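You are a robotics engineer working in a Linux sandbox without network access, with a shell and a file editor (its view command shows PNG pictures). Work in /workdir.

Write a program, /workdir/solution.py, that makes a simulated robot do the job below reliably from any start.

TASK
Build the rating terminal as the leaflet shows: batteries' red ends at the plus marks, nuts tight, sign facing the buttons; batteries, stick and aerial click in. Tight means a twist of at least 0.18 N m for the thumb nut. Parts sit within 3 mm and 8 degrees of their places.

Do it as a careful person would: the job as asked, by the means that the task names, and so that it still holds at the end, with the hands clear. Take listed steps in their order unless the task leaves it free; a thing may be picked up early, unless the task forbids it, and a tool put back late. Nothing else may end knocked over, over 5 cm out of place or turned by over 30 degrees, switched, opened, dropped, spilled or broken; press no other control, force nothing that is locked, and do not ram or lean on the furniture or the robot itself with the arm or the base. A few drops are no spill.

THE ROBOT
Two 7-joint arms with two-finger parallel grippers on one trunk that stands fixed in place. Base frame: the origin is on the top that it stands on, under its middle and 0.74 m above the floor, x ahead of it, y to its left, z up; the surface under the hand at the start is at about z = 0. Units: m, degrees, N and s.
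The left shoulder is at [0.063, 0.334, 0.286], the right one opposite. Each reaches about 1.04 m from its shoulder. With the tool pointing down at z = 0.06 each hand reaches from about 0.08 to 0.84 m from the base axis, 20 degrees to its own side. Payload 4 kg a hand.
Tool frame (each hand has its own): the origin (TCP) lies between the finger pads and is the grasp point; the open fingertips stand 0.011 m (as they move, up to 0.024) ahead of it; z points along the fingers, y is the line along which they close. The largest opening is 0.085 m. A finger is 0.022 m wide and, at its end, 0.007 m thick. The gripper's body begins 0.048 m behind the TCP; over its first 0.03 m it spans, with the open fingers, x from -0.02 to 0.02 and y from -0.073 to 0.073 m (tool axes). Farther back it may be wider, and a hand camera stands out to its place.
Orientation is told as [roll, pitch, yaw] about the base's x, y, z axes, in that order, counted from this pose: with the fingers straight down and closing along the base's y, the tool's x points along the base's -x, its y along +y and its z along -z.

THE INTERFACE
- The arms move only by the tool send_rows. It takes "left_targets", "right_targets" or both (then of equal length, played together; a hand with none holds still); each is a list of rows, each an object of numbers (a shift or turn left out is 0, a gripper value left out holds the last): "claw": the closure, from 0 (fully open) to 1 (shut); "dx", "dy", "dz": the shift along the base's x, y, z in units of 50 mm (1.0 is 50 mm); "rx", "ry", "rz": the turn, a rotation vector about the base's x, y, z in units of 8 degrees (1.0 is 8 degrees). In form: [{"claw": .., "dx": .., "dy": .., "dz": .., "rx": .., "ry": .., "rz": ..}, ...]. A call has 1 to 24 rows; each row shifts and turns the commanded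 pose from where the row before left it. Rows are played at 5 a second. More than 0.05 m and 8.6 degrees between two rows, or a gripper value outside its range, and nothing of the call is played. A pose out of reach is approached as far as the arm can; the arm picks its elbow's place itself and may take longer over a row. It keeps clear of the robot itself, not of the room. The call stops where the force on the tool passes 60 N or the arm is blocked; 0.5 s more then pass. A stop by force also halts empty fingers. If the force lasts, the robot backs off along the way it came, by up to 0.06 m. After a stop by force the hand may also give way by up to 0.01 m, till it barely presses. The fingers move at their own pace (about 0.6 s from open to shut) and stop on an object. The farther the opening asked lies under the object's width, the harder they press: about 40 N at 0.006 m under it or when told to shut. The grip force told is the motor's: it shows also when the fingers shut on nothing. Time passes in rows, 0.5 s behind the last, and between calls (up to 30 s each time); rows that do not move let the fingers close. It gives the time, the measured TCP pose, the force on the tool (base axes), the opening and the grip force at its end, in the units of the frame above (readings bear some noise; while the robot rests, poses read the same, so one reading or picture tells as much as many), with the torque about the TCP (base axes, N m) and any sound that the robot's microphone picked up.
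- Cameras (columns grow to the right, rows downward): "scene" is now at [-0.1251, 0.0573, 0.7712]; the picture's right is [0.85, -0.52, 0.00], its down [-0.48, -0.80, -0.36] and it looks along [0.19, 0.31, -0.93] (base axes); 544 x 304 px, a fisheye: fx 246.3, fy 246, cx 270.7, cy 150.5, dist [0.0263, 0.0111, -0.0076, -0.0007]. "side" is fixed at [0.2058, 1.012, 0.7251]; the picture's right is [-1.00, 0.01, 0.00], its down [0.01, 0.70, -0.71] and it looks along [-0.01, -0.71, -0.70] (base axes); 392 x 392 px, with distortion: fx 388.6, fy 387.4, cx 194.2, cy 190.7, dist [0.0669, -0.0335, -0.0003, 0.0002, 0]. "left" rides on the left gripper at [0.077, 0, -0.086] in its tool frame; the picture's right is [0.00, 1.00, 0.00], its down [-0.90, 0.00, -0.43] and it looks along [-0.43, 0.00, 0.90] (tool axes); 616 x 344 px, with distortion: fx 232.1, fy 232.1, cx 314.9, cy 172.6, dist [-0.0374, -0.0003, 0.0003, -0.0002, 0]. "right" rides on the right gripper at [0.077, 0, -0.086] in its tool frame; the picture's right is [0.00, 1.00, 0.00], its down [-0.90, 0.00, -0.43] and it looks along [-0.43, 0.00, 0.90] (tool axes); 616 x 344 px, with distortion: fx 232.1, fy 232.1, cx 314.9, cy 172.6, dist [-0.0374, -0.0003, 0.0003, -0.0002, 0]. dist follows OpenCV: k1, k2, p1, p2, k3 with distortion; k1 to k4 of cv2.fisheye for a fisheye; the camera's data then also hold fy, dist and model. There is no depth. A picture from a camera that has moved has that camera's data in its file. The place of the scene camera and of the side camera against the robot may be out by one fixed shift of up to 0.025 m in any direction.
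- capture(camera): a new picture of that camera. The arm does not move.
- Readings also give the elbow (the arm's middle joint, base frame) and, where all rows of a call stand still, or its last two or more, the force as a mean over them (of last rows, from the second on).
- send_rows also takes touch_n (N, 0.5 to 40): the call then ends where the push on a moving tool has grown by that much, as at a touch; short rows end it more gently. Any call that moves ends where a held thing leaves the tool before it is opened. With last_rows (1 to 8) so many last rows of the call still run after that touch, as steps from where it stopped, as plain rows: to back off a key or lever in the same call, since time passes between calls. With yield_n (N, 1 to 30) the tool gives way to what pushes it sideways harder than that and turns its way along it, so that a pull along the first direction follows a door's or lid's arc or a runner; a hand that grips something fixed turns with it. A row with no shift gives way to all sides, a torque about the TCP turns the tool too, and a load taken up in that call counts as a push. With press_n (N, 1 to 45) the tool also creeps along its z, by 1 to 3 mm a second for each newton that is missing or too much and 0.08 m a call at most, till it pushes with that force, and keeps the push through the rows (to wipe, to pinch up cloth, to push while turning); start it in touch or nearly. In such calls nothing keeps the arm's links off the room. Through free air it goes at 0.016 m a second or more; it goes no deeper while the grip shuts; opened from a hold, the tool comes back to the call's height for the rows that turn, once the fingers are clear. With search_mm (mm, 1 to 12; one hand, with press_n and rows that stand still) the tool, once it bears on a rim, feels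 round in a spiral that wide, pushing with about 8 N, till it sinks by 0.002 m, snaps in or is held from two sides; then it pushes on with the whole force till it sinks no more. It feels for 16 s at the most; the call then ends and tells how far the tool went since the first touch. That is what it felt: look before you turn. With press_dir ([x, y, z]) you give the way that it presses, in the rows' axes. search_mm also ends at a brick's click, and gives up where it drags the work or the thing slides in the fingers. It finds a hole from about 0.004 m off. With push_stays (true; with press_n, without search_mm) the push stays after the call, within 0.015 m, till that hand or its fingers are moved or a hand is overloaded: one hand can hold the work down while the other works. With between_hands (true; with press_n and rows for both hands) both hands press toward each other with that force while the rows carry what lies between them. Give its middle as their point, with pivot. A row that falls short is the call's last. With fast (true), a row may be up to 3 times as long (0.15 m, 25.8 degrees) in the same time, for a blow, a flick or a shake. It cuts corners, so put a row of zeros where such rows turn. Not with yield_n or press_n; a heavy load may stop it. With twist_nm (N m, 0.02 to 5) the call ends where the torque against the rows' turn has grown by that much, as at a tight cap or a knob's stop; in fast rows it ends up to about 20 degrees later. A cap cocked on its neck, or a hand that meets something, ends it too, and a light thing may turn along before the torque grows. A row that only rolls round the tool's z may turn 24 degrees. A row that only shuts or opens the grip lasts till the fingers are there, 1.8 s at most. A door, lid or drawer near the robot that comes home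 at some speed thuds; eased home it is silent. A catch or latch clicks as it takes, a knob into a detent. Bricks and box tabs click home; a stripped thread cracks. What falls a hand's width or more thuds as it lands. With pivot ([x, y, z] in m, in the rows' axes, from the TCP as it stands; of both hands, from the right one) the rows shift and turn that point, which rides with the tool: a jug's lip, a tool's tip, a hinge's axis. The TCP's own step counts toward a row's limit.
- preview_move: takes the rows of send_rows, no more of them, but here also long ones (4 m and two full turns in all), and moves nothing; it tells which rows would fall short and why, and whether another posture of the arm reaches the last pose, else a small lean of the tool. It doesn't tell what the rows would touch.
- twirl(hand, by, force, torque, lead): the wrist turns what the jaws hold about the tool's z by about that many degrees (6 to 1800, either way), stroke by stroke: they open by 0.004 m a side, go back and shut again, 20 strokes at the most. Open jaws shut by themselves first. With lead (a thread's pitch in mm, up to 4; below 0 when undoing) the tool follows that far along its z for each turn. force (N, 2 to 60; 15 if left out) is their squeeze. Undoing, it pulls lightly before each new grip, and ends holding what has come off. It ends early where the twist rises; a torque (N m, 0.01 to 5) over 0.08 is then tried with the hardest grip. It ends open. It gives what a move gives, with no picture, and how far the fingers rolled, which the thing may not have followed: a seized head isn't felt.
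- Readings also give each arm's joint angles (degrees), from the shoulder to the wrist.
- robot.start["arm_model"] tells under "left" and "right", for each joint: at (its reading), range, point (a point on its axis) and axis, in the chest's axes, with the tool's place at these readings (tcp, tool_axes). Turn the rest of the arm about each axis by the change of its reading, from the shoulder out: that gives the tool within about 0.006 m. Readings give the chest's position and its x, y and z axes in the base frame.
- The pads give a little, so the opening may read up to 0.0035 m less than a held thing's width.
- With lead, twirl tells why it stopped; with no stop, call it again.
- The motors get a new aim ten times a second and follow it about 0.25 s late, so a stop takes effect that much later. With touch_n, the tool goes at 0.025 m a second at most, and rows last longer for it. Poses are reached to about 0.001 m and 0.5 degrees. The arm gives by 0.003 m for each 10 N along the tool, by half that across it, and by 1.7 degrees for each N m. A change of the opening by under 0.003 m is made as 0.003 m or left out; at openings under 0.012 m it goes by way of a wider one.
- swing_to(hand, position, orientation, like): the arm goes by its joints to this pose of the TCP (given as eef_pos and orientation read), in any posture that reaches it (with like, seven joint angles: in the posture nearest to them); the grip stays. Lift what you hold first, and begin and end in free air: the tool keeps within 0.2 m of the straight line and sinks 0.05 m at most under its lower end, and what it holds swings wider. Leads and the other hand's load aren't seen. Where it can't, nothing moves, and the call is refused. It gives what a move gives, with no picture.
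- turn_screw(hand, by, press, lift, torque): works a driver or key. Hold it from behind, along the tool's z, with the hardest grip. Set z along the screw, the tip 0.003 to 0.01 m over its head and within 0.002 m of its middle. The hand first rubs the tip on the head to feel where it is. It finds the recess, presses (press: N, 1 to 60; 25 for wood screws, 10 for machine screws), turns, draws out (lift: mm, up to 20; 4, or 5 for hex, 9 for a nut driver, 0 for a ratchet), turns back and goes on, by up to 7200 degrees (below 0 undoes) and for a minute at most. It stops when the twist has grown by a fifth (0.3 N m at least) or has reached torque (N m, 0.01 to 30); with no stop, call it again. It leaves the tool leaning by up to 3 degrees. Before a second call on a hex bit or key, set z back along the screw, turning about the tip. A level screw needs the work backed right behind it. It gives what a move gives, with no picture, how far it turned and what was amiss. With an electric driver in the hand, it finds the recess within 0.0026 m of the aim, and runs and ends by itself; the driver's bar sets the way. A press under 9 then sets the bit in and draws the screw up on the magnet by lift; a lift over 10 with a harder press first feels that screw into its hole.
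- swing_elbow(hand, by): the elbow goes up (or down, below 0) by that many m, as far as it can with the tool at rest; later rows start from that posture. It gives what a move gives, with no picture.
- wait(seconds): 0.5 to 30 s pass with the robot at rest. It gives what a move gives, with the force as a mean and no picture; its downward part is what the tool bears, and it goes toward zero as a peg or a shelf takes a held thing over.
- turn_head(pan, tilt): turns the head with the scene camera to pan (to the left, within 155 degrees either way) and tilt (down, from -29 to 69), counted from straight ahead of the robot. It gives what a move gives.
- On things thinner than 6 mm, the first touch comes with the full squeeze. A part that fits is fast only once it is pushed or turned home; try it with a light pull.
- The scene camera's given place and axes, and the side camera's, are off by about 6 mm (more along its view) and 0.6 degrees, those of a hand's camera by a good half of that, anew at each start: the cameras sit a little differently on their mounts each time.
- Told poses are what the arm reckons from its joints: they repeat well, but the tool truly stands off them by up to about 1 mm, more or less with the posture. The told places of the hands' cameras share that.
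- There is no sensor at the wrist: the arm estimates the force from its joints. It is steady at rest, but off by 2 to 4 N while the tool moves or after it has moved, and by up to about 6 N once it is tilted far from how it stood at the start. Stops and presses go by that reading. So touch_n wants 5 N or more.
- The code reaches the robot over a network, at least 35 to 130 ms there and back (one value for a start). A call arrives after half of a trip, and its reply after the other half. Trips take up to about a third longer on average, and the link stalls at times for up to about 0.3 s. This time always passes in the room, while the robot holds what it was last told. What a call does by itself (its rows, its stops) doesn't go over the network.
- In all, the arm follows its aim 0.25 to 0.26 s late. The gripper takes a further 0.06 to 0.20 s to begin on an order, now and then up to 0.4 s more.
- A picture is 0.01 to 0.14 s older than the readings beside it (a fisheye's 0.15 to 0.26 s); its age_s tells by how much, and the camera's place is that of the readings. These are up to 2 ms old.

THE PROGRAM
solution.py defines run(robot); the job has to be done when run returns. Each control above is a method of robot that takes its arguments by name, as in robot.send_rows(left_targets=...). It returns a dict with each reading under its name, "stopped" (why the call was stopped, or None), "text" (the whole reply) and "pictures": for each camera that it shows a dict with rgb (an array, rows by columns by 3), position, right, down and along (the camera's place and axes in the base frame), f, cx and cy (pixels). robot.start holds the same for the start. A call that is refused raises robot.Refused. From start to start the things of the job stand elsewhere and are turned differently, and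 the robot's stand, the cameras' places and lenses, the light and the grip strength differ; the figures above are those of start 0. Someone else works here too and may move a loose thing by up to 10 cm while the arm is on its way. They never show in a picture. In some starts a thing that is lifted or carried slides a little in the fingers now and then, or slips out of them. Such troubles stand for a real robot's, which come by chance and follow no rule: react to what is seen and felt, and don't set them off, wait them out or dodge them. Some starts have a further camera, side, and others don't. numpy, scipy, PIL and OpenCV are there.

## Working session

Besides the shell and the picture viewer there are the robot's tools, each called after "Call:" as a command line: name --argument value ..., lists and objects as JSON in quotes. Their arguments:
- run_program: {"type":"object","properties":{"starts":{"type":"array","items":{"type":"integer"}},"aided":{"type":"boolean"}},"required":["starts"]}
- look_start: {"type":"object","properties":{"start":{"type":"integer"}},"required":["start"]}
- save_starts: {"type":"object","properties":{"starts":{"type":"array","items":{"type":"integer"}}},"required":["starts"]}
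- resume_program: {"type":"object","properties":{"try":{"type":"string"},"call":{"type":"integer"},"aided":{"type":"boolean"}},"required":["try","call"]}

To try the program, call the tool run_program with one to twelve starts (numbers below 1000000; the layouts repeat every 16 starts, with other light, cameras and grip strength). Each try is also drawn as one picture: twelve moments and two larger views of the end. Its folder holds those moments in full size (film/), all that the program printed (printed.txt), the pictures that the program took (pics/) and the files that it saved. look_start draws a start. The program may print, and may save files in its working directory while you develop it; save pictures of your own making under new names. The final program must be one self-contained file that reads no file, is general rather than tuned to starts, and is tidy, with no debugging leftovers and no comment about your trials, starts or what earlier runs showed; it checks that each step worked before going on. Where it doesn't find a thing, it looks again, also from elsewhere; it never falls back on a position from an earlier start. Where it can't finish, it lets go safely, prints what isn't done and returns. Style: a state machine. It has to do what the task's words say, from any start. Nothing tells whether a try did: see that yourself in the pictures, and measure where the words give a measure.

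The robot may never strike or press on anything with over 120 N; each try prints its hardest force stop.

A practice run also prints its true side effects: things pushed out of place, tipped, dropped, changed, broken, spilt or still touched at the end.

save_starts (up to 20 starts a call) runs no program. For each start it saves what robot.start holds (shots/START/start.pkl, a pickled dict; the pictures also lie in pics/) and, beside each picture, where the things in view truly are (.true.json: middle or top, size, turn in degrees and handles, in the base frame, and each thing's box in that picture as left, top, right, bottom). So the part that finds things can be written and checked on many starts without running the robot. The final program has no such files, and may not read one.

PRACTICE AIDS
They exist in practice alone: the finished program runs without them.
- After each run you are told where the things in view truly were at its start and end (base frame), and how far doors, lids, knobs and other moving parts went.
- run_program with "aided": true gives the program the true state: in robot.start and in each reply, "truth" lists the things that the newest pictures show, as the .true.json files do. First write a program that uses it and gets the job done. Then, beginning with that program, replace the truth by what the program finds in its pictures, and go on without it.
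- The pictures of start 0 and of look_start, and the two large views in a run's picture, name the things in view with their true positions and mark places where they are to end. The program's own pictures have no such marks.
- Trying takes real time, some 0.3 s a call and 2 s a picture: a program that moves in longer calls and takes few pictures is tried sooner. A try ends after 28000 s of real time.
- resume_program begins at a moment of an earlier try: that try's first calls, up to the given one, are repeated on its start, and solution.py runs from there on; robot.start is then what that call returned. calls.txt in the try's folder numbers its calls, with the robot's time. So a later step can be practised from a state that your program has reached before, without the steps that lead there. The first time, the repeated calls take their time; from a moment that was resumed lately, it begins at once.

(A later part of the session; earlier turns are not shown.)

```bash
cd /workdir && cat src/30_arm.py
```

```text
# --------------------------------------------------------------------------- the arms

UPPER_ARM, FOREARM, WRIST = 0.4208, 0.3143, 0.3095


class Setback(Exception):
    """A move or a step did not turn out as planned."""


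class NoWay(Setback):
    """An arm cannot get to where it should go."""


class NoGrasp(Setback):
    """No grasp fits around a part where it lies."""


class Astray(Setback):
    """The case is not where it was."""


class Stuck(Setback):
    """A part stands in its seat but does not go home."""


def pointing(position, yaw, pitch=0):
    """A tool pose that points down, turned by yaw and pitched about its closing axis."""
    return level(*position, yaw) @ frame(TOOL_DOWN) @ turn(EY, pitch)


def heading(T):
    """A tool's orientation as its yaw (degrees) and the rotation vector that tips it from upright."""
    attitude = Rotation.from_matrix(T[:3, :3] @ TOOL_DOWN)
    yaw = np.degrees(2 * np.arctan2(*attitude.as_quat()[2:]))
    return yaw, (Rotation.from_euler("z", -yaw, degrees=True) * attitude).as_rotvec()


def between(A, B, step=0.04, degrees=8.0):
    """Poses on the straight way from A (left out) to B."""
    far, turned = apart(A, B)
    count = max(1, int(np.ceil(max(far / step, turned / degrees) - 1e-6)))
    spin = to_twist(inverse(A) @ B)[3:]
    return [moved(A @ from_twist(np.r_[0, 0, 0, spin * t]), (B[:3, 3] - A[:3, 3]) * t) for t in np.arange(1, count + 1) / count]


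def row(A, B):
    step = (B[:3, 3] - A[:3, 3]) / 0.05
    spin = Rotation.from_matrix(B[:3, :3] @ A[:3, :3].T).as_rotvec(degrees=True) / 8
    return dict(zip(("dx", "dy", "dz", "rx", "ry", "rz"), np.r_[step, spin].tolist()))


def arch(start, goal, height, bulge, spin, timing):
    """A way that rises to height, crosses over with a bulge away from the robot and sinks to the goal.

    It turns by spin degrees; timing is the share of the crossing at which it does so, or None for all along.
    """
    (yaw, tipped), (_, tipped_at_goal) = heading(start), heading(goal)
    a, b = (np.r_[T[:2, 3], max(T[2, 3], height)] for T in (start, goal))
    keys = np.array([(0, 0), (1, 1)] if timing is None else [(0, 0), (timing, 0), (timing, 1), (1, 1)], float)
    sway = np.degrees(length(tipped_at_goal - tipped))
    poses = [start]
    for first, last in zip(keys, keys[1:]):
        crossed, turned = last - first
        count = int(np.ceil(max(crossed * (length(b - a) + 2 * bulge) / 0.036, np.hypot(turned * spin, crossed * sway) / 7.6)))
        for t, u in np.linspace(first, last, count + 1):
            attitude = turn(EZ, yaw + u * spin) @ from_twist(np.r_[0, 0, 0, tipped + t * (tipped_at_goal - tipped)])
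            poses.append(moved(attitude @ frame(TOOL_DOWN), a + t * (b - a) + np.sin(np.pi * t) * bulge * EX))
    way = [start]
    for pose in poses[1:] + [goal]:
        if np.abs(pose - way[-1]).max() > 1e-5:
            way += between(way[-1], pose, 0.045, 8.3)
    return way


class Linkage:
    """An arm's chain of joints. It foresees the postures that a way leads to: the arm follows with the least motion."""

    def __init__(self, model, chest):
        self.points = np.vstack([model["point"], model["tcp"]]) + chest
        self.axes, self.at, self.attitude = unit(model["axis"]), np.array(model["at"]), np.array(model["tool_axes"]).T
        self.ends = np.minimum(np.abs(model["range"]).max(1), (180, 180, 120, 180, 120, 180, 180))

    def chain(self, postures):
        """For rows of joint angles: the places of the joints and the TCP, the tool's attitude, and the Jacobian."""
        own = Rotation.from_rotvec(((postures - self.at).T[..., None] * self.axes[:, None]).reshape(-1, 3), degrees=True)
        turns = np.array(list(itertools.accumulate(own.as_matrix().reshape(7, -1, 3, 3), np.matmul)))
        links = np.einsum("knij,kj->nki", turns, np.diff(self.points, axis=0))
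        points = self.points[0] + np.pad(links.cumsum(1), ((0, 0), (1, 0), (0, 0)))
        hinges = np.einsum("knij,kj->nki", turns, self.axes)
        jacobian = np.concatenate([np.cross(hinges, points[:, -1:] - points[:, :-1]), hinges], 2).swapaxes(1, 2)
        return points, turns[-1] @ self.attitude, jacobian

    def toward(self, postures, pose):
        points, attitudes, J = self.chain(postures)
        miss = np.c_[pose[:3, 3] - points[:, -1], Rotation.from_matrix(pose[:3, :3] @ attitudes.swapaxes(1, 2)).as_rotvec()]
        motion = J.swapaxes(1, 2) @ np.linalg.solve(J @ J.swapaxes(1, 2) + 1e-5 * np.eye(6), miss[..., None])
        return postures + np.degrees(motion[..., 0])

    def swivels(self, posture, pose, count):
        """Postures that keep the tool at its pose, in order: count small steps to either side of the given one."""
        found = collections.deque([np.array(posture)])
        for side, add in ((-1, found.appendleft), (1, found.append)):
            posture = found[-1]
            free = side * np.linalg.svd(self.chain(posture[None])[2][0])[2][-1]
            for _ in range(count):
                onward = np.linalg.svd(self.chain(posture[None])[2][0])[2][-1]
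                free = onward * np.sign(onward @ free)
                posture = self.toward(posture[None] + 6 * free, pose)[0]
                add(posture)
        return np.array(found)

    def unease(self, postures, bodies):
        """For each posture: how near it is to the joints' ends or its elbow to a body (1 is too near), and how askew it is."""
        elbows = self.chain(postures)[0][:, 3]
        gaps = np.min([shape.gap(carry(inverse(T), elbows)) for shape, T in bodies], 0)
        spare = np.delete(self.ends - np.abs(postures), 3, 1).min(1)
        return np.maximum(np.maximum((0.13 - gaps) / 0.065, (30 - spare) / 28), 0), np.abs(postures[:, 2]) / 55


class Arm:
    """One arm with its gripper and hand camera. Poses are corrected by what that camera has shown."""

    def __init__(self, robot, readings, side):
        self.robot, self.readings, self.side = robot, readings, side
        self.sign = 1 if side == "left" else -1
        self.shoulder = np.array([0.06, 0.33 * self.sign, 0.2858])
        self.linkage = Linkage(readings["arm_model"][side], readings["chest position"])
        self.mount, self.offset, self.bias = NOMINAL_MOUNT, np.zeros(3), np.zeros(3)
        self.aim = self.parking = self.pose
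        self.other, self.clicked, self.barred = None, False, []

    def read(self, name):
        return self.readings[f"{self.side}_{name}"]

    @property
    def pose(self):
        attitude = Rotation.from_euler("xyz", self.read("orientation"), degrees=True).as_matrix()
        return frame(attitude @ TOOL_DOWN, self.read("eef_pos") + self.bias)

    @property
    def width(self):
        return float(np.clip(self.read("grip_width"), 0, FULL_OPENING + 0.0003))

    @property
    def force(self):
        return np.array(self.read("wrist_force"))

    @property
    def bodies(self):
        """Rough stand-ins for the hand and the elbow, as seen by the other arm."""
        hand = Shape([rod(0, 0, 100, -420, 25, UNSEEN, None)])
        return [(hand, self.pose), (Shape([rod(0, 0, 70, -70, 70, UNSEEN, None)]), frame(None, self.read("elbow")))]

    def postures(self, poses):
        """For each pose: how far the wrist is from the shoulder, how it is bent, how the hand is rolled and the forearm twisted."""
        poses = np.asarray(poses)
        fingers = poses[:, :3, 2]
        wrist = poses[:, :3, 3] - WRIST * fingers - self.shoulder
        span = lengths(wrist)
        sag = np.arccos(np.clip((span ** 2 + FOREARM ** 2 - UPPER_ARM ** 2) / (2 * span * FOREARM), -1, 1))
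        slope = (np.arcsin(wrist[:, 2] / span) - sag)[:, None]
        forearm = np.cos(slope) * unit(wrist * (1, 1, 0)) + np.sin(slope) * EZ
        hinge = np.cross(forearm, fingers)
        bend = np.arctan2(lengths(hinge), (forearm * fingers).sum(1))
        roll = np.arctan2((hinge * poses[:, :3, 0]).sum(1), -(hinge * poses[:, :3, 1]).sum(1))
        twist = np.arccos(np.clip((unit(hinge) * unit(np.cross(EZ, wrist))).sum(1), -1, 1))
        return span, np.degrees(bend), np.degrees(roll), np.degrees(twist)

    def strain(self, poses):
        """For each pose: 0 if it is reached with ease, more near the arm's limits, infinite beyond them."""
        span, bend, roll, twist = self.postures(poses)
        nearness = np.stack([(0.275 - span) / 0.03, (span - 0.69) / 0.032, (bend - 100) / 12, (20 - bend) / 17,
                             (np.abs(roll) - 135) / 38, (twist - 45) / 45])
        return np.where(nearness.max(0) > 1, np.inf, (np.maximum(nearness, 0) ** 2).sum(0))

    def crowded(self, poses):
        """For each pose: what it costs that it is near the other hand's parking place."""
        gaps = np.min([lengths((poses[:, :3, 3] - back * poses[:, :3, 2] - self.other.parking[:3, 3])[:, :2]) for back in (0, WRIST)], 0)
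        return np.where(gaps < 0.21, np.inf, (np.maximum(0.3 - gaps, 0) / 0.05) ** 2)

    def balks(self, poses):
        """For each pose: how often there was no way to one like it."""
        return sum((lengths((poses - T)[:, :3, 3]) < 0.09) & (np.abs(poses - T)[:, :3, :3].max((1, 2)) < 0.4) for T in self.barred)

    def take(self, reply):
        self.readings.update({name: value for name, value in reply.items() if name != "pictures"})
        self.clicked |= any(line.startswith("heard") and ("snap" in line or "click" in line) for line in reply["text"].splitlines())
        return reply["stopped"]

    def rows(self, poses):
        return [row(A, B) for A, B in zip([self.aim] + poses, poses)]

    def play(self, poses, **options):
        """Runs through the poses; gives the reason if the robot stopped short of the last."""
        for first in range(0, len(poses), 24):
            part = poses[first:first + 24]
            stopped = self.take(self.robot.send_rows(**{f"{self.side}_targets": self.rows(part)}, **options))
            self.aim = self.pose if stopped or "press_n" in options else part[-1]
            if stopped:
                return stopped
        return None

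    def follow(self, way):
        """Goes a way through free air, and makes up for a shortfall at its end."""
        for _ in range(3):
            stopped = self.play(way)
            far, turned = apart(self.pose, way[-1])
            if not stopped and far < 2.5 * MM and turned < 1.5:
                return
            self.aim = self.pose
            if stopped or far > 0.04 or length(self.force) > 12:
                break
            way = between(self.aim, way[-1])
        if not stopped or "blocked" in stopped:
            self.barred.append(way[-1])
        raise Setback(stopped) if stopped else NoWay(f"the {self.side} arm fell short")

    def line(self, goal, step=0.03):
        self.follow(between(self.aim, goal, step))

    def feel(self, goal, step, newtons):
        """Goes slowly toward the goal; tells whether the hand met something."""
        return bool(self.play(between(self.aim, goal, step), touch_n=newtons))

    def skim(self, width):
        """Feels for the table, and takes the height at which the closing fingertips will touch it at that opening."""
        self.feel(moved(self.aim, -0.012 * EZ), MM, 6)
        self.line(moved(self.aim, (fingertip(self.width) - fingertip(width)) * self.aim[2, 2] * EZ))

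    def press(self, newtons, rows=5, **options):
        self.play([self.aim] * rows, press_n=newtons, press_dir=[0, 0, -1], **options)

    def press_to_click(self):
        """Presses ever harder until something clicks, and eases off."""
        for newtons in (25, 36, 45):
            if not self.clicked:
                self.press(newtons)
        for _ in range(4):
            if not self.clicked and self.force[2] < 51:
                self.play([moved(self.aim, -MM * EZ)])
        self.aim = self.pose
        self.ease()

    def ease(self):
        """Takes the push off what the hand bears on."""
        for _ in range(6):
            if self.force[2] < 6:
                break
            self.play([moved(self.aim, (self.force[2] - 2) / 3 * MM * EZ)])
            self.aim = self.pose

    def grip(self, width):
        claw = float(np.clip(1 - width / FULL_OPENING, 0, 1))
        self.take(self.robot.send_rows(**{f"{self.side}_targets": [{"claw": claw}]}))

    def twirl(self, degrees, pitch, torque):
        """Screws what is between the fingers; gives how far they rolled, and the reason if they stopped short."""
        reply = self.robot.twirl(hand=self.side, by=float(degrees), force=25, torque=torque, lead=float(np.copysign(pitch, degrees)))
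        stopped = self.take(reply)
        self.aim = self.pose
        return reply["fingers rolled"], stopped

    def wrench(self, degrees):
        """Turns what is between the fingers a little; gives the twist that it bore, by what letting go takes off."""
        opening, twists = self.width, []
        if self.read("joint angles")[-1] > 130:
            self.line(self.aim @ turn(EZ, -40))
        self.grip(0)
        self.play([self.aim @ turn(EZ, degrees)])
        for width in (0, opening):
            twists.append(self.read("torque")[2])
            self.grip(width)
        return np.mean(twists) - self.read("torque")[2]

    def swing(self, goal, posture):
        orientation = Rotation.from_matrix(goal[:3, :3] @ TOOL_DOWN).as_euler("xyz", degrees=True)
        self.take(self.robot.swing_to(hand=self.side, position=(goal[:3, 3] - self.bias).tolist(),
                                      orientation=orientation.tolist(), like=np.array(posture, float).tolist()))
        self.aim = self.pose

    def untangle(self, goal):
        """Rises and goes to the goal by the joints, which brings them back from their ends."""
        self.play(between(self.aim, moved(self.aim, max(0, 0.28 - self.aim[2, 3]) * EZ), 0.03))
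        self.swing(goal, (0, 10, 0, 100, 0, 70, 0))

    def look(self):
        reply = self.robot.capture(camera=self.side)
        self.take(reply)
        view = View(reply["pictures"][self.side], self.mount, self.width, self.offset)
        self.bias = self.bias + view.tool[:3, 3] - self.pose[:3, 3]
        self.aim = moved(self.aim, 0.6 * (view.tool[:3, 3] - self.aim[:3, 3]))
        return view

    def can_follow(self, way):
        """Asks the robot whether it can go this way without meeting itself."""
        stride = int(np.ceil(len(way) / 24))
        rows = self.rows(way[::-1][::stride][::-1])
        return "every row is in reach" in self.robot.preview_move(**{f"{self.side}_targets": rows})["text"]

    def ways(self, start, goal, balls, bodies):
        """Ways from start to goal that the arm reaches and that keep clear of the bodies: the roomy and low ones first."""
        at_ends = clearance([start, goal], balls, bodies, 0.02) - 0.002
        rooms = [0.015, 0.002] + [at_ends] * (at_ends < 0.002)
        spin = wrap(heading(goal)[0] - heading(start)[0])
        for room, height, bulge, timing in itertools.product(rooms, (0, 0.11, 0.15, 0.2, 0.27, 0.36), (0, 0.07, 0.15), (None, 0.5, 0, 1)):
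            if 0 < height < min(start[2, 3], goal[2, 3]):
                continue
            for degrees in (spin, spin - np.copysign(360, spin)):
                way, least = arch(start, goal, height, bulge, degrees, timing), min(room, at_ends)
                out_of_reach = np.isinf(self.strain(way))
                strays = out_of_reach[np.argmin(out_of_reach):].any()
                if strays or np.abs(np.diff(self.postures(way)[2])).max(initial=0) > 60 or clearance(way, balls, bodies, least) < least:
                    continue
                crossing = [pose for A, B in zip(way, way[1:]) for pose in between(A, B, 0.02, 5)
                            if all(length((pose - end)[:2, 3]) > 0.02 or apart(pose, end)[1] > 12 for end in (start, goal))]
                if not crossing or clearance(crossing, balls, bodies, room) >= room:
                    yield way[1:] or way

    def set_elbow(self, way, bodies, now=24):
        """Swivels the elbow to where it will fare best along the way; tells whether it will do there."""
        pose, furniture = self.aim, [bodies[index] for index in unseen(bodies)]
        starts = self.linkage.swivels(self.read("joint angles"), pose, now)
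        courses = np.array(list(itertools.accumulate(way, self.linkage.toward, initial=starts)))
        near, askew = (values.reshape(courses.shape[:2]) for values in self.linkage.unease(courses.reshape(-1, 7), furniture))
        on_the_swivel = np.r_[np.maximum.accumulate(near[0, now::-1])[:0:-1], np.maximum.accumulate(near[0, now:])]
        effort = np.abs(np.arange(len(starts)) - now)
        costs = 3 * near.max(0) ** 2 + (3 * near ** 2 + askew ** 2).mean(0) + askew[-1] ** 2 + 0.3 * (effort > 0) + 0.02 * effort
        costs[np.maximum(on_the_swivel, near.max(0)) > max(1, near[0, now] + 0.02)] = np.inf
        best = costs.argmin()
        if np.isinf(costs[best]):
            return False
        for index in np.linspace(now, best, 1 + (effort[best] + 3) // 4)[1:]:
            self.swing(pose, starts[round(index)])
        return np.isfinite(costs[lengths(starts - self.read("joint angles")).argmin()])

    def travel(self, goal, bodies, load=np.zeros((0, 4)), onward=()):
        """Goes to the goal through free air, provided that it could go on from there through `onward`."""
        balls = np.concatenate([hand_balls(round(self.width, 3)), load])
        for way in itertools.islice(self.ways(self.aim, goal, balls, bodies), 0, 13, 4):
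            if self.set_elbow(way + list(onward), bodies) and self.can_follow(way + list(onward)):
                self.follow(way)
                return
        self.barred.append(goal)
        raise NoWay(f"the {self.side} arm has no way there")
```

```bash
cd /workdir && sed -n 262,402p src/40_job.py; cat dev/mk.sh; cat dev/harness.py
```

```text
                    self.see_table()
                x, y = np.array(place) + np.random.uniform(-stray, stray, 2)
                spot, yaw = (x, max(y, self.right_end + 0.26), 0.3), 180 + np.random.uniform(-stray, stray) * 700
                if self.go_to_any([pointing(spot, yaw, pitch) for pitch in (12, 0, 25)][:3 if stray else 1]):
                    self.views.append(self.look())

    def placing(self, height):
        """The tool's pose that has the held part that high above its goal."""
        return moved(self.goal @ self.move.place.spin @ inverse(self.held), height * EZ)

    def short(self):
        """How far the held part stands above its goal."""
        return self.arm.pose[2, 3] - self.placing(0)[2, 3]

    def resting_places(self, rests):
        return resting_places(self.part.shape, rests, self.arms, self.bodies(self.part) + self.rest, self.table, self.part.centre)

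    def plan(self):
        """The part's next move: to its seat, or to a place from where that is easier, at once or by tipping it over."""
        thing = self.part
        bodies, whim = self.bodies(thing), thing.whim
        kind, arms, source = thing.kind, self.arms, None
        if self.held is None:
            source = Grasps(kind, thing.pose, arms, bodies, whim, self.on_seat(thing))
        else:
            hold = self.move.hold._replace(tool=inverse(self.held), cost=0)
            kind, arms = dataclasses.replace(kind, holds=[hold], in_hand=True), [self.arm]
        move = best_move(source, Grasps(kind, self.seat(thing), arms, bodies, whim, True)) if self.misfits < 3 else None
        limit = np.inf if move is None else move.cost - DETOUR
        places = list(self.resting_places(kind.rests)) if limit > 1 else []
        target = Grasps(thing.kind, self.seat(thing), self.arms, bodies, whim, True)
        tipped = (Grasps(thing.kind, pose, self.arms, bodies, whim) for pose in places if abs(pose[2, :3] @ thing.pose[2, :3]) < 0.7)
        goals = [(DETOUR + last.cost, stage) for stage in tipped if (last := best_move(stage, target, limit - DETOUR))]
        goals = [(0, target)] + sorted(goals, key=lambda goal: goal[0])[:24]
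        for pose in places:
            first = best_move(source, Grasps(kind, moved(pose, 0.01 * lies_flat(thing.shape, pose) * EZ), arms, bodies, whim), limit)
            if first is not None:
                stage, onward = Grasps(thing.kind, pose, self.arms, bodies, whim), 120 - angle(pose[:3, 2], thing.pose[:3, 2]) / 3
                for extra, goal in goals:
                    second = best_move(stage, goal, min(onward, limit - first.cost) - extra)
                    onward = extra + second.cost if second else onward
                if first.cost + onward < limit:
                    move, limit = first, first.cost + onward
        if move is None and self.held is not None:
            places = self.resting_places(all_ways(frame(thing.pose[:3, :3])))
            move = next(filter(None, (best_move(None, Grasps(kind, moved(pose, 0.01 * EZ), arms, bodies, whim)) for pose in places)), None)
        if move is None:
            raise NoGrasp(f"no grasp takes the {thing.name} further")
        return move

    def plan_drag(self):
        """The move of the face plate that takes the case to where the present nut can be turned."""
        plate, whim = self.plate, self.part.whim
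        others = self.bodies(self.case, *(thing for thing in self.parts if thing.fitted))
        source = Grasps(PLATE_KIND, plate.pose, self.arms, others, whim)
        for room in (0.02, 0.012):
            for goal in itertools.islice(drags(self.case.pose, others + self.rest, lambda pose: self.spare_room(pose) > room), 20):
                move = best_move(source, Grasps(PLATE_KIND, goal @ plate.seat, self.arms, others, whim), 8)
                if move is not None:
                    return move
        raise Setback("there is no room to turn the thumb nut")

    def reach_for(self, tool, name):
        """Takes the open fingers down around a thing from above."""
        self.go(backed(tool, HOVER), [tool])
        self.arm.line(backed(tool, 0.035))
        if self.arm.feel(tool, 5 * MM, 9) and apart(self.arm.pose, tool)[0] > 2 * MM:
            raise Setback(f"the fingers met something on the way to the {name}")

    # ---- the states: getting to know the table

    def rise(self):
        for arm in self.arms:
            x, _, z = arm.pose[:3, 3]
            arm.line(moved(arm.aim, (min(0, 0.42 - x), 0, 0.34 - z)), 0.045)
        return self.survey

    def survey(self):
        """Finds the table's ends, the large things and the leaflet."""
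        self.look_everywhere(0.05 * bool(self.case.tries))
        self.see_table()
        self.find_large(self.tray, self.case, self.board, self.plate)
        if self.leaflet is None:
            self.leaflet = find_leaflet(Evidence(self.views, self.bodies()), self.table)
        if self.case.pose is None:
            raise Setback("the case was not found")
        return self.calibrate

    def calibrate(self):
        """Finds how each camera sits on its hand, from views of the case all round."""
        for arm in self.arms:
            self.use(arm)
            views = []
            for bearing, opening in ((-120, 0.085), (-40, 0.03), (40, 0.06), (120, 0.015)):
                arm.grip(opening)
                views += self.view_from(self.case.pose[:3, 3], 0.14, bearing)
            if len(views) < 2:
                raise Setback("the case could not be viewed")
            arm.mount, pose, quality = calibrate(views, CASE, self.case.pose, self.furniture)
            if quality < 0.6:
                raise Setback(f"the {arm.side} camera's place was not found")
            if arm is self.left:
                self.set_case(pose)
            arm.offset = arm.offset + self.case.pose[:3, 3] - pose[:3, 3]
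            for view in self.views + views:
                if view.side == arm.side:
                    view.mount, view.offset = arm.mount, arm.offset
        self.read_marks(views)
        return self.find_parts

    def read_marks(self, views):
        """Turns each battery's seat so that its red end lies at the bay's plus mark."""
        spots = np.array([(x, y, 0) for x in range(-3, 4) for y in range(-3, 4)]) * MM
        for battery in self.parts[:len(BAYS)]:
            redness = 0
            for side, view in itertools.product(SIDES, views):
                pixels = view.project(carry(self.case.pose, spots + (battery.seat[0, 3] + side * MARK_X * MM, MARK_Y * MM, FLOOR * MM)))
                colours = view.sample(pixels[None])[0]
                redness += side * np.clip(colours[:, 0] - colours[:, 1], 0, None) @ view.inside(pixels, 1)
            battery.seat = frame(turn(EY, np.copysign(90, redness))[:3, :3], battery.seat[:3, 3])

    def find_parts(self):
        """Finds everything else in the survey's views, now that the cameras' places are known."""
        if self.leaflet is not None:
            self.leaflet = trace_leaflet(self.views, self.leaflet, self.furniture[:1])
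        self.find_large(self.tray, self.board, self.plate)
        for thing in (self.tray, self.board, self.plate):
            if thing.pose is None and self.case.tries < 3:
                raise Setback(f"the {thing.name} was not found")
        if self.board.pose is not None and self.plate.pose is not None:
            self.rest = [(PLATE_REST, self.board.pose @ turn(EZ, 180 * ((inverse(self.board.pose) @ self.plate.pose)[1, 3] < 0)))]
        for thing in sorted(self.parts, key=lambda thing: (thing.home is None, "button" not in thing.name)):
            if thing.pose is None:
                thing.pose = self.search(thing, self.table)
            if thing.pose is None and thing.home is not None and self.tray.pose is not None:
                thing.last_seen = carry(self.tray.pose @ thing.home, thing.shape.middle)
        return self.choose

    # ---- the states: one part after the other

    def choose(self):
#!/bin/bash
# usage: mk.sh [RESUME path] [STOP expr] [VERBOSE]
cd /workdir; cat src/[0-4]*.py dev/harness.py > solution.py
R=${1:+$(realpath $1)}
echo "RESUME='$R'; VERBOSE=${3:-0}; STOP=lambda job,state: ${2:-False}; DROP=lambda job: ${DROP:-False}; ONLY=${ONLY:-()}" >> solution.py
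[ -n "$EXTRA" ] && cat $EXTRA >> solution.py
python -m py_compile solution.py && rm -rf __pycache__

# ======================= dev harness (not part of the final program)
import pickle, sys, types, io, os, glob, time
_G=globals(); _m=types.ModuleType('sol'); _m.__dict__.update(_G); sys.modules['sol']=_m
for _v in list(_G.values()):
    if isinstance(_v,type) and _v.__module__==__name__: _v.__module__='sol'
np.set_printoptions(precision=2,suppress=True,linewidth=200)
_LOG=open('log.txt','w')
_ELB=open('elbow.txt','w')
def log(*a): print(*a,file=_LOG,flush=True)
def _consts():
    c={}
    for k,v in _G.items():
        if isinstance(v,(Shape,Flat,Small,Kind)) or k in ("stick_plug","sign_print"): c[k]=v
    return c
class _Spy:
    def __init__(s,r): s._r=r; s.start=r.start; s.Refused=r.Refused; s.n=0; s.t=r.start['time']; s.last=None; s.j={}; s.bad=0; s.truth=r.start.get('truth')
    def __getattr__(s,name):
        def f(**k):
            s.n+=1
            try: r=getattr(s._r,name)(**k)
            except s.Refused as e: log('   REFUSED',name,e); raise
            s.t=r.get('time',s.t)
            s.j={a:r.get(a+'_joint angles',s.j.get(a)) for a in('left','right')}
            if name not in('capture','preview_move'): print(s.n,name,*[(a[0],r[a+'_elbow'],s.j[a]) for a in ('left','right')],file=_ELB,flush=True)
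            if r.get('truth'): s.truth=r['truth']
            if name=='capture': s.last=s.n; return r
            extra=[l for l in r['text'].split('\n') if l and not l.startswith(('stops so far','left joints','right joints','left_','right_','chest','head','time','truth','every row'))]
            extra=[l.split(';')[0].replace('the force on the tool changed by as much as was asked','TOUCH') if 'as was asked' in l else l for l in extra]
            opt={a:b for a,b in k.items() if not a.endswith('targets') and a!='press_dir'}
            h=k.get('hand') or ('left' if 'left_targets' in k else 'right')
            rows=k.get(h+'_targets',[]); claw=rows and 'claw' in rows[-1]
            if name=='preview_move':
                s.bad+=bool(extra)
                if extra and s.bad%10==1: log(f'   #{s.n} preview({s.bad})',str(extra)[str(extra).find('('):][:90],s.j.get(h))
            elif name=='swing_to' and not extra: log(f'   #{s.n} swing {h[0]}',np.round(k['like']),np.round(np.array(s.j[h])-k['like']),np.round((np.array(r[h+'_eef_pos'])-k['position'])*1e3,1))
            elif name=='twirl': log(f'   #{s.n} twirl',round(k['by']),'z',r[h+'_eef_pos'][2],*extra,s.j[h])
            elif _STATE=='tighten' and not extra: print(round(r[h+'_torque'][2],2),end=' ',file=_LOG)
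            elif extra or (opt and _STATE!='pick') or (claw and rows[-1]['claw']>.99) or VERBOSE:
                log(f'   #{s.n} {s.t} {h[0]} {name if name!="send_rows" else len(rows)}',opt,'z',round(r[h+'_eef_pos'][2]*1e3,1),'F',r[h+'_wrist_force'],*([np.array(r[h+'_eef_pos'][:2])*1e3,'M',r[h+'_torque']] if VERBOSE else []),'w',r[h+'_grip_width'],r[h+'_grasp_force'],*extra,*([r[h+'_joint angles']] if VERBOSE else []))
            return r
        return f
def _save(job,state):
    if state.__name__ not in SAVE: return
    ids={id(v):k for k,v in _consts().items()}; ids[id(job.robot)]='ROBOT'
    class P(pickle.Pickler):
        def persistent_id(s,o): return ids.get(id(o))
    os.makedirs('states',exist_ok=True)
    tones={id(v):v.__dict__.pop('tones',None) for v in job.views}
    for v in job.views: v.rgb=v.rgb.astype(np.uint8)
    P(open(f'states/{job.robot.n:04d}_{state.__name__}.pkl','wb')).dump((job,state.__name__,job.robot.n))
    for v in job.views:
        v.rgb=v.rgb.astype(np.float32)
        if tones[id(v)] is not None: v.tones=tones[id(v)]
def _load(path,robot):
    c=dict(_consts(),ROBOT=robot)
    class U(pickle.Unpickler):
        def persistent_load(s,k): return c[k]
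        def find_class(s,m,n): n={'Printed':'Marked'}.get(n,n); return Exception if n=='Refused' else _G[n] if n in _G and m=='sol' else super().find_class(m,n)
    job,name,n=U(open(path,'rb')).load()
    for v in job.views: v.rgb=v.rgb.astype(np.float32); v.__dict__.setdefault('in_the_way',v.__dict__.get('other_arm'))
    job.left.other,job.right.other=job.right,job.left; job.set_parking(); [a.__dict__.setdefault("barred",[]) for a in job.arms]; [t.__dict__.setdefault('searches',0) for t in job.things]
    return job,name,n
SAVE=('drag_case','draw_out','survey','calibrate','find_parts','choose','pick','align','insert','tighten','release','finish','inspect','recover','push_home')
_fit=fit; _refit=refit; _SPY=None; _STATE=''
def refit(views,shape,T,others,leeway,about=None):
    T2,q=_refit(views,shape,T,others,leeway,about)
    A=about if about is not None else frame(None,carry(T,shape.middle)); d=to_twist(inverse(A)@T2@inverse(T)@A)
    if _SPY and not sys._getframe(1).f_code.co_name=="confirm": log(f'     fit#{_SPY.last} {"held" if about is not None else "seat" if leeway is SETTLED else "guide"} q={q:.2f} d',np.round(d[:3]*1e3,1),np.round(np.degrees(d[3:]),1))
    return T2,q
_travel=Arm.travel
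def _tr(s,goal,bodies,load=np.zeros((0,4)),onward=()):
    try: _travel(s,goal,bodies,load,onward)
    except NoWay as e:
        if _SPY and 'no way' in str(e):
            ws=list(itertools.islice(s.ways(s.aim,goal,np.concatenate([hand_balls(round(s.width,3)),load]),bodies),13))
            if getattr(s,'_nw',None)!=_SPY.n: log('     noway',s.side,len(ws),'ways',s.aim[:3,3],round(heading(s.aim)[0]),'->',goal[:3,3],round(heading(goal)[0]),np.array(s.postures([s.aim,goal])).T.ravel(),np.round(s.read('joint angles')))
            s._nw=_SPY.n; os.makedirs('states',exist_ok=True); pickle.dump((s.side,s.aim,goal,[T for _,T in bodies],load,list(onward),dict(s.readings,pictures=0)),open(f'states/{_SPY.n:04d}_noway.pk','wb'))
        raise
Arm.travel=_tr
def _truth(job,t):
    if t is None or t.pose is None: return ''
    c=carry(t.pose,t.shape.middle); s=f'{c*1e3} tip{angle(t.pose[:3,2],EZ):.0f}'
    tr=job.robot.truth
    if tr:
        x=min(tr,key=lambda x:length(c-x['centre'])); s+=f' | {x["name"]} {np.round((x["centre"]-c)*1e3,1)} t{x["tilt"]}'
    return s
def run(robot):
    global _SPY,_STATE
    _SPY=spy=_Spy(robot)
    if RESUME and robot.start['time']>0:
        job,name,spy.n=_load(RESUME,spy); state=getattr(job,name); job.left.readings.update({k:v for k,v in robot.start.items() if k!='pictures'})
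        fresh=parts_list(job.case)
        for k,v in Job(spy).__dict__.items(): job.__dict__.setdefault(k,v)
        for t in job.things: t.__dict__.setdefault('last_seen',None)
        if job.arm is None: job.arm=job.right
        for a,b in zip(job.things[2:],fresh):
            a.kind,a.finder,a.shape,a.home=b.kind,b.finder,b.shape,b.home; a.seat[:3,3]=b.seat[:3,3]
    else:
        job=Job(spy); state=job.rise
    _JOB[:]=[job]
    while state is not None:
        _STATE=state.__name__; _save(job,state); t0=time.process_time()
        if STOP(job,state): break
        if _STATE not in('choose','bring','align'): log(f'[{spy.n} t={spy.t}] {_STATE}',job.part.name if job.part and _STATE in('approach','seek') else '',_truth(job,job.part) if _STATE in('pick',) else '',f'short {job.short()*1e3:.1f}' if _STATE in('insert','release','tighten') and job.held is not None else '')
        if _STATE=='pick': m=job.move; log('     move',m.arm.side,'seat' if np.allclose(m.goal,job.seat(job.part)) else f'STAGE {m.goal[:3,3]*1e3}',f'cost {m.cost:.1f} tilt {angle(m.pick.tool[:3,2],-EZ):.0f},{angle(m.place.tool[:3,2],-EZ):.0f} open {m.pick.opening*1e3:.0f},{m.place.opening*1e3:.0f}',np.array(m.arm.postures([m.place.tool])).ravel())
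        c0=job.case.pose
        f0=job.failed; state=job.step(state)
        if job.failed is not f0 and job.failed: log('  !! SETBACK',job.failed)
        if _STATE=='drag_case': log('     drag',job.arm.side,(job.case.pose-c0)[:2,3]*1e3,round(wrap(yaw_of(job.case.pose)-yaw_of(c0)),1),'room',round(job.spare_room(c0),3),round(job.spare_room(job.case.pose),3))
        if _STATE=='find_parts':
            for t in job.things: log('    ',t.name,_truth(job,t))
        if _STATE=='calibrate':
            for a in job.arms: d=to_twist(inverse(NOMINAL_MOUNT)@a.mount); log('    ',a.side,d[:3]*1e3,np.degrees(d[3:]),a.offset*1e3)
        if time.process_time()-t0>4: log(f'     cpu {time.process_time()-t0:.0f}')
    print('fitted',sum(t.fitted for t in job.parts),'time',spy.t)
ONLY=(); _JOB=[]; _bring=Job.bring; _release=Job.release; _tighten=Job.tighten; _p2c=Arm.press_to_click; _choose=Job.choose
def _left(job): return job.part is not None and getattr(job.part,'dropped',0)<DROP(job)
def bring(job):
    t=job.part; arm=job.arm
    if _left(job) and getattr(t,'armed',True):
        t.dropped=getattr(t,'dropped',0)+1; t.armed=False; t.t0=job.robot.n; job.misfits=0
        rng=np.random.default_rng(int(abs(job.case.pose[0,3])*1e7)+job.parts.index(t)*10+t.dropped)
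        t.__dict__.setdefault('origin',t.centre); u=np.clip(rng.uniform(-.25,1.25),0,1); c=t.origin*(1-u)+carry(job.seat(t),t.shape.middle)*u
        now=carry(arm.pose@job.held,t.shape.middle); goal=moved(arm.aim,(c-now)*(1,1,0)+rng.normal(size=3)*(.006,.006,0)+(0,0,rng.uniform(-.02,.0)))
        with contextlib.suppress(Setback): job.go(moved(goal,(0,0,max(0,.062-carry(goal@job.held,t.shape.corners)[:,2].min())*(u>.5))))
        log('  ** DROP',t.name,arm.pose[:3,3]*1e3)
        arm.grip(arm.width+.012); job.robot.wait(seconds=.5); arm.grip(0); raise Setback('forced drop')
    return _bring(job)
def _again(job):
    t=job.part; log(f'  ** CYCLE ok {t.name} tries {t.tries} calls {job.robot.n-getattr(t,"t0",0)}')
    if not _left(job) or job.arm.clicked: return None
    job.arm.line(moved(job.arm.aim,.05*EZ),.01); t.tries=0; t.armed=True; return job.bring
def release(job): return (getattr(job.part,'dropped',0) and _again(job)) or _release(job)
def tighten(job): return (getattr(job.part,'dropped',0) and _again(job)) or _tighten(job)
def _p(arm):
    if not (_JOB and _STATE=='insert' and _left(_JOB[0])): _p2c(arm)
def choose(job):
    if ONLY: job.parts=[t for t in job.parts if t.name in ONLY]
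    t=next((t for t in job.parts if not t.fitted),None)
    if t is not None and getattr(t,'dropped',0) and t.tries>PATIENCE-2 and job.held is None:
        log('  ** CYCLE FAILED',t.name); t.fitted=t.inspected=True
    return _choose(job)
Job.bring,Job.release,Job.tighten,Job.choose,Arm.press_to_click=bring,release,tighten,choose,_p
_lg=Job.let_go
def _tt(job,tag):
    x=min(job.robot.truth or [{'centre':0}],key=lambda x:length(carry(job.goal,job.part.shape.middle)-x['centre']))
    if 'name' in x: log('     ~',tag,x['name'],np.round((x['centre']-carry(job.goal,job.part.shape.middle))*1e3,1),'t',x['tilt'],'goal',job.goal[:3,3]*1e3,round(angle(job.goal[:3,2],EZ)),'w',job.arm.width)
def let_go(job,opening):
    if _STATE!='set_down' or job.robot.truth is None: return _lg(job,opening)
    job.look(); _tt(job,'loose'); job.part.pose,job.held=job.arm.pose@job.held,None
    job.arm.grip(opening); job.arm.line(backed(job.arm.aim,HOVER),0.02); job.look(); _tt(job,'up')
Job.let_go=let_go
```

```bash
cd /workdir && python dev/sheet.py 048_start126 400 1500 /tmp/t.png; cat dev/sheet.py; ls runs/048_start126; wc -l runs/048_start126/calls.txt; cat runs/048_start126/printed.txt
```

```text
158
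import sys; A=sys.argv[:]
exec(open('/workdir/dev/st.py').read())
run=A[1]; t0,t1=float(A[2]),float(A[3])
caps=[(int(l.split()[0]),float(l.split()[1])) for l in open('runs/'+run+'/calls.txt') if 'capture' in l]
caps=[c for c in caps if t0<c[1]<t1]; print(len(caps))
if len(caps)>30: caps=[caps[int(i)] for i in np.linspace(0,len(caps)-1,30)]
ims=[]
for n,t in caps:
    f=picfile(run,n); im=cv2.resize(cv2.imread(f),None,fx=.5,fy=.5,interpolation=cv2.INTER_AREA); p=json.load(open(f[:-3]+'json'))
    cv2.putText(im,f'{n} {t:.0f}s {f.split("_")[-1][0]} z{p["position"][2]:.2f}',(3,14),0,.5,(255,0,255),1); ims.append(im)
ims+=[ims[0]*0]*(-len(ims)%5)
cv2.imwrite(A[4],np.vstack([np.hstack(ims[i:i+5]) for i in range(0,len(ims),5)]))
calls.txt
film
film.png
pics
printed.txt
solution.py
1217 runs/048_start126/calls.txt
The terminal is built.
```

View /tmp/t.png

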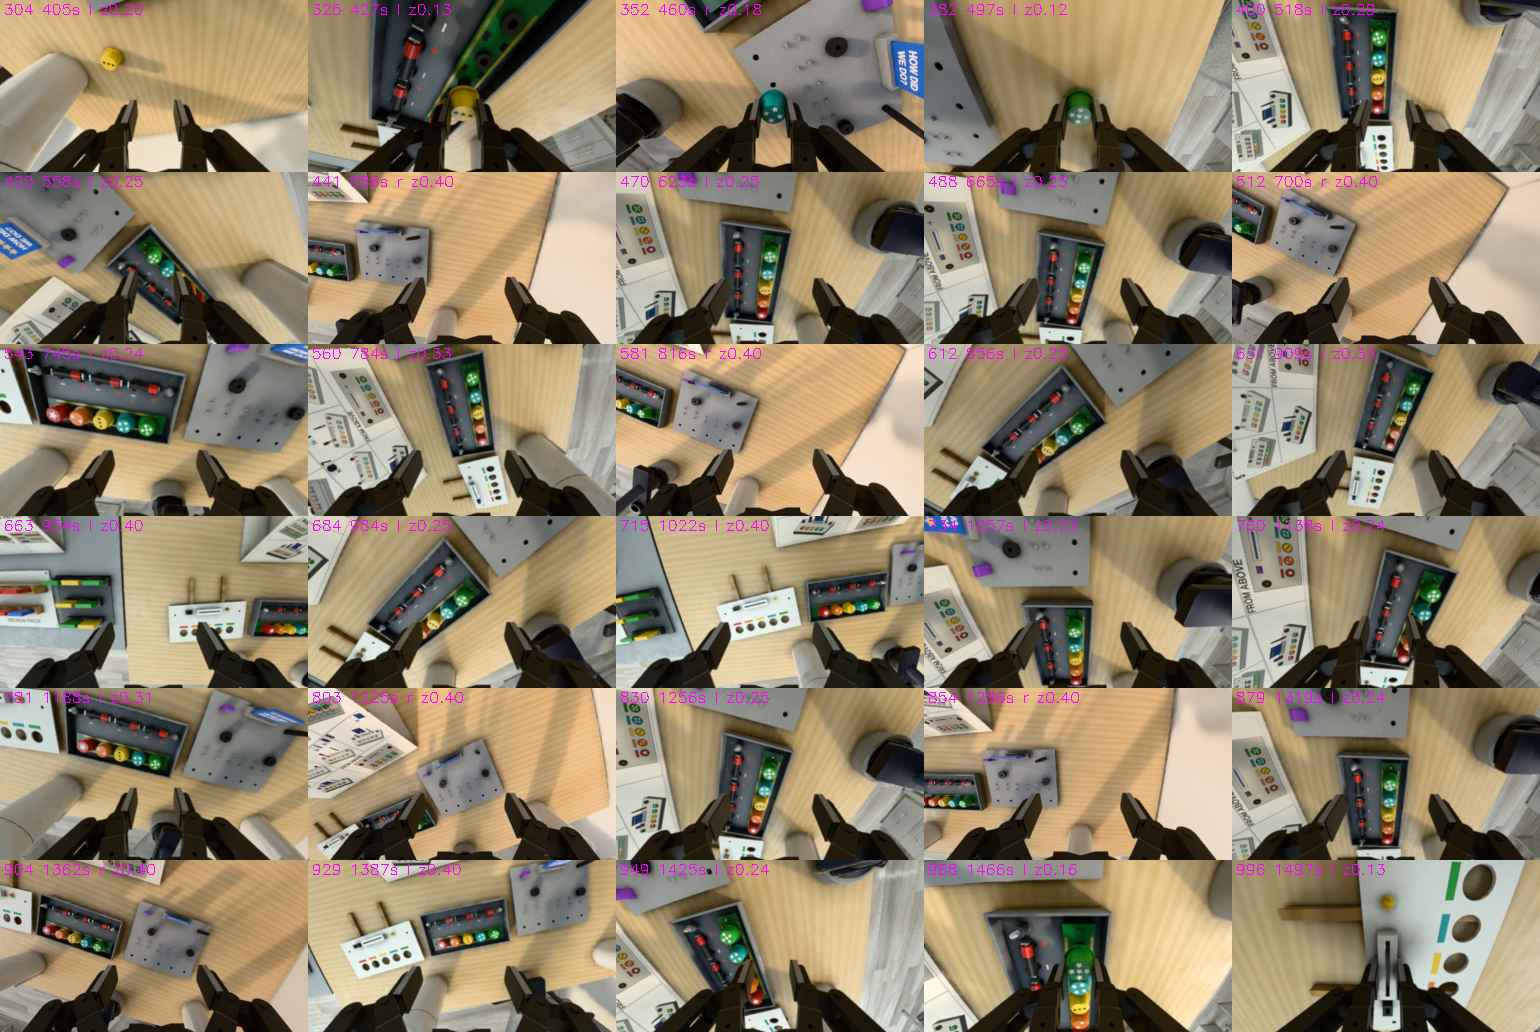

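```bash
cd /workdir && sed -n 402,425p src/40_job.py; head -3 runs/048_start126/calls.txt; cat dev/st.py
```

```text
    def choose(self):
        self.part = next((thing for thing in self.parts if not thing.fitted), None)
        self.misfits = 0
        if self.part is None:
            return self.inspect if self.unfastened() else self.finish
        if self.part.tries > PATIENCE:
            return self.finish
        if self.part.kind.screws and self.spare_room(self.case.pose) < min(4 + 2 * self.part.tries, 10) * MM:
            return self.drag_case
        if self.part is self.plate and self.unfastened():
            return self.inspect
        return self.seek if self.part.pose is None else self.approach

    def drag_case(self):
        """Drags the case by the block on its face plate to where a hand can stand upright over the next stud."""
        plate, (arm, hold, grasp, _, goal, _) = self.plate, self.plan_drag()
        self.part.tries += 1
        self.use(arm)
        arm.grip(grasp.opening)
        self.go(backed(grasp.tool, HOVER), [grasp.tool, goal @ hold.tool])
        self.see_case([self.look()], plate, self.bodies(plate))
        self.reach_for(plate.pose @ hold.tool, plate.name)
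        arm.grip(0)
        arm.play([pose @ hold.tool for pose in between(plate.pose, goal, 5 * MM, 2)], touch_n=25)
1 1.3 s send_rows
2 2.2 s send_rows
3 2.3 s preview_move
# load a saved state offline:  job=load('runs/012_start0', 74)
import glob,sys,os
_cwd=os.getcwd(); os.makedirs('/tmp/st',exist_ok=True); os.chdir('/tmp/st'); __name__='dev'
for f in sorted(glob.glob('/workdir/src/*.py'))+['/workdir/dev/harness.py']: exec(compile(open(f).read(),f,'exec'))
os.chdir('/workdir'); sys.path.insert(0,'dev'); from mont import mont
import json
fit=_fit
def load(run,n,name=''):
    job=_load(sorted(glob.glob(f'{sorted(glob.glob("runs/"+run+"*"))[0]}/states/{n:04d}_{name}*'))[-1],None)[0]
    for a,b in zip(job.things[2:],parts_list(job.case)): a.kind,a.finder,a.shape,a.home=b.kind,b.finder,b.shape,b.home; a.seat[:3,3]=b.seat[:3,3]
    return job
def picfile(run,n):
    d=sorted(glob.glob("runs/"+run+"*"))[0]; caps=[int(l.split()[0]) for l in open(d+'/calls.txt') if 'capture' in l]
    fs=sorted((f for f in glob.glob(d+'/pics/*.png') if not os.path.basename(f).startswith('000_')),key=lambda f:int(os.path.basename(f).split('_')[0]))
    return fs[caps.index(n)-len(caps)]
def pic(run,n,job,w=None):
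    f=picfile(run,n); p=json.load(open(f[:-3]+'json')); p['rgb']=cv2.imread(f)[:,:,::-1].copy()
    a=job.left if 'left' in f else job.right; v=View(p,a.mount,a.width if w is None else w,a.offset); return v
def overlay(v,items,others=(),s=3,size=None,centre=None):
    im=cv2.resize(np.clip(v.rgb,0,255).astype(np.uint8)[:,:,::-1],None,fx=s,fy=s,interpolation=cv2.INTER_CUBIC).copy()
    for (sh,T),col in zip(items,[(255,0,255),(0,255,0),(255,255,0),(0,255,255)]*9):
        e=Edges(v,sh,T,[b for b in list(others)+list(items) if b[1] is not T]+v.hiding)
        for p in v.project(carry(T,e.points)): cv2.circle(im,tuple(np.round((p*s+(s-1)/2)*8).astype(int)),7,col,-1,cv2.LINE_AA,3)
    if size:
        c=v.project(carry(items[0][1],items[0][0].middle) if centre is None else centre)*s; im=cv2.getRectSubPix(im,(size*s,size*s),(float(round(c[0])),float(round(c[1]))))
    return im
def mload(i,pat='*choose*',k=0): return _load(sorted(glob.glob(f'/tmp/mock{i}/states/{pat}'))[k],None)[0]
def top(job,extra=(),s=700):
    im=np.full((int(.8*s),int(1.3*s),3),255,np.uint8); P=lambda p:np.round(np.c_[(0.85-p[:,1])*s,(0.7-p[:,0])*s]).astype(np.int32)
    for (sh,T),col in [(b,(0,0,0)) for b in job.bodies()+job.rest]+[(b,(0,0,255)) for b in extra]:
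        if sh is WALL: continue
        for so in (sh.solids if sh is TRUNK else [None]):
            cv2.polylines(im,[cv2.convexHull(P(carry(T,so.corners() if so else sh.corners)))],True,col,1,cv2.LINE_AA)
        if sh is CASE:
            for p in P(carry(T,[(-.113,.036,0),(.113,.036,0)])): cv2.circle(im,tuple(map(int,p)),4,col,-1)
    return im
def calviews(run,side):
    d=sorted(glob.glob("runs/"+run+"*"))[0]; S=sorted(glob.glob(d+'/states/*')); a=int(os.path.basename([s for s in S if 'calibrate' in s][-1])[:4]); b=int(os.path.basename([s for s in S if 'find_parts' in s][-1])[:4])
    job=load(run,a,'calibrate'); caps=[int(l.split()[0]) for l in open(d+'/calls.txt') if 'capture' in l and a<int(l.split()[0])<=b and side in picfile(run,int(l.split()[0]))]
    return job,[pic(run,n,job,w) for n,w in zip(caps,(.085,.03,.06,.015))]
def state(run,name,k=0): return load(run,int(os.path.basename(sorted(glob.glob(f'{sorted(glob.glob("runs/"+run+"*"))[0]}/states/*{name}*'))[k])[:4]),name)
exec(open('/workdir/dev/data.py').read().split('def truth')[0].split('\n',99)[0]) if 0 else None
def true_things(i):
    out=[]
    for f in sorted(glob.glob(f'/workdir/shots/{i%16}/pics/*true.json')):
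        j=json.load(open(f))
        for t in (j if isinstance(j,list) else j['things']):
            if not any(u['name']==t['name'] and u['centre']==t['centre'] for u in out): out.append(t)
    return out
def true_tray(i):
    t=[t for t in true_things(i) if 'sign' in t['name']][0]; return level(*t['centre'][:2],0,t['yaw'])@shift(0,-.085,0)
```

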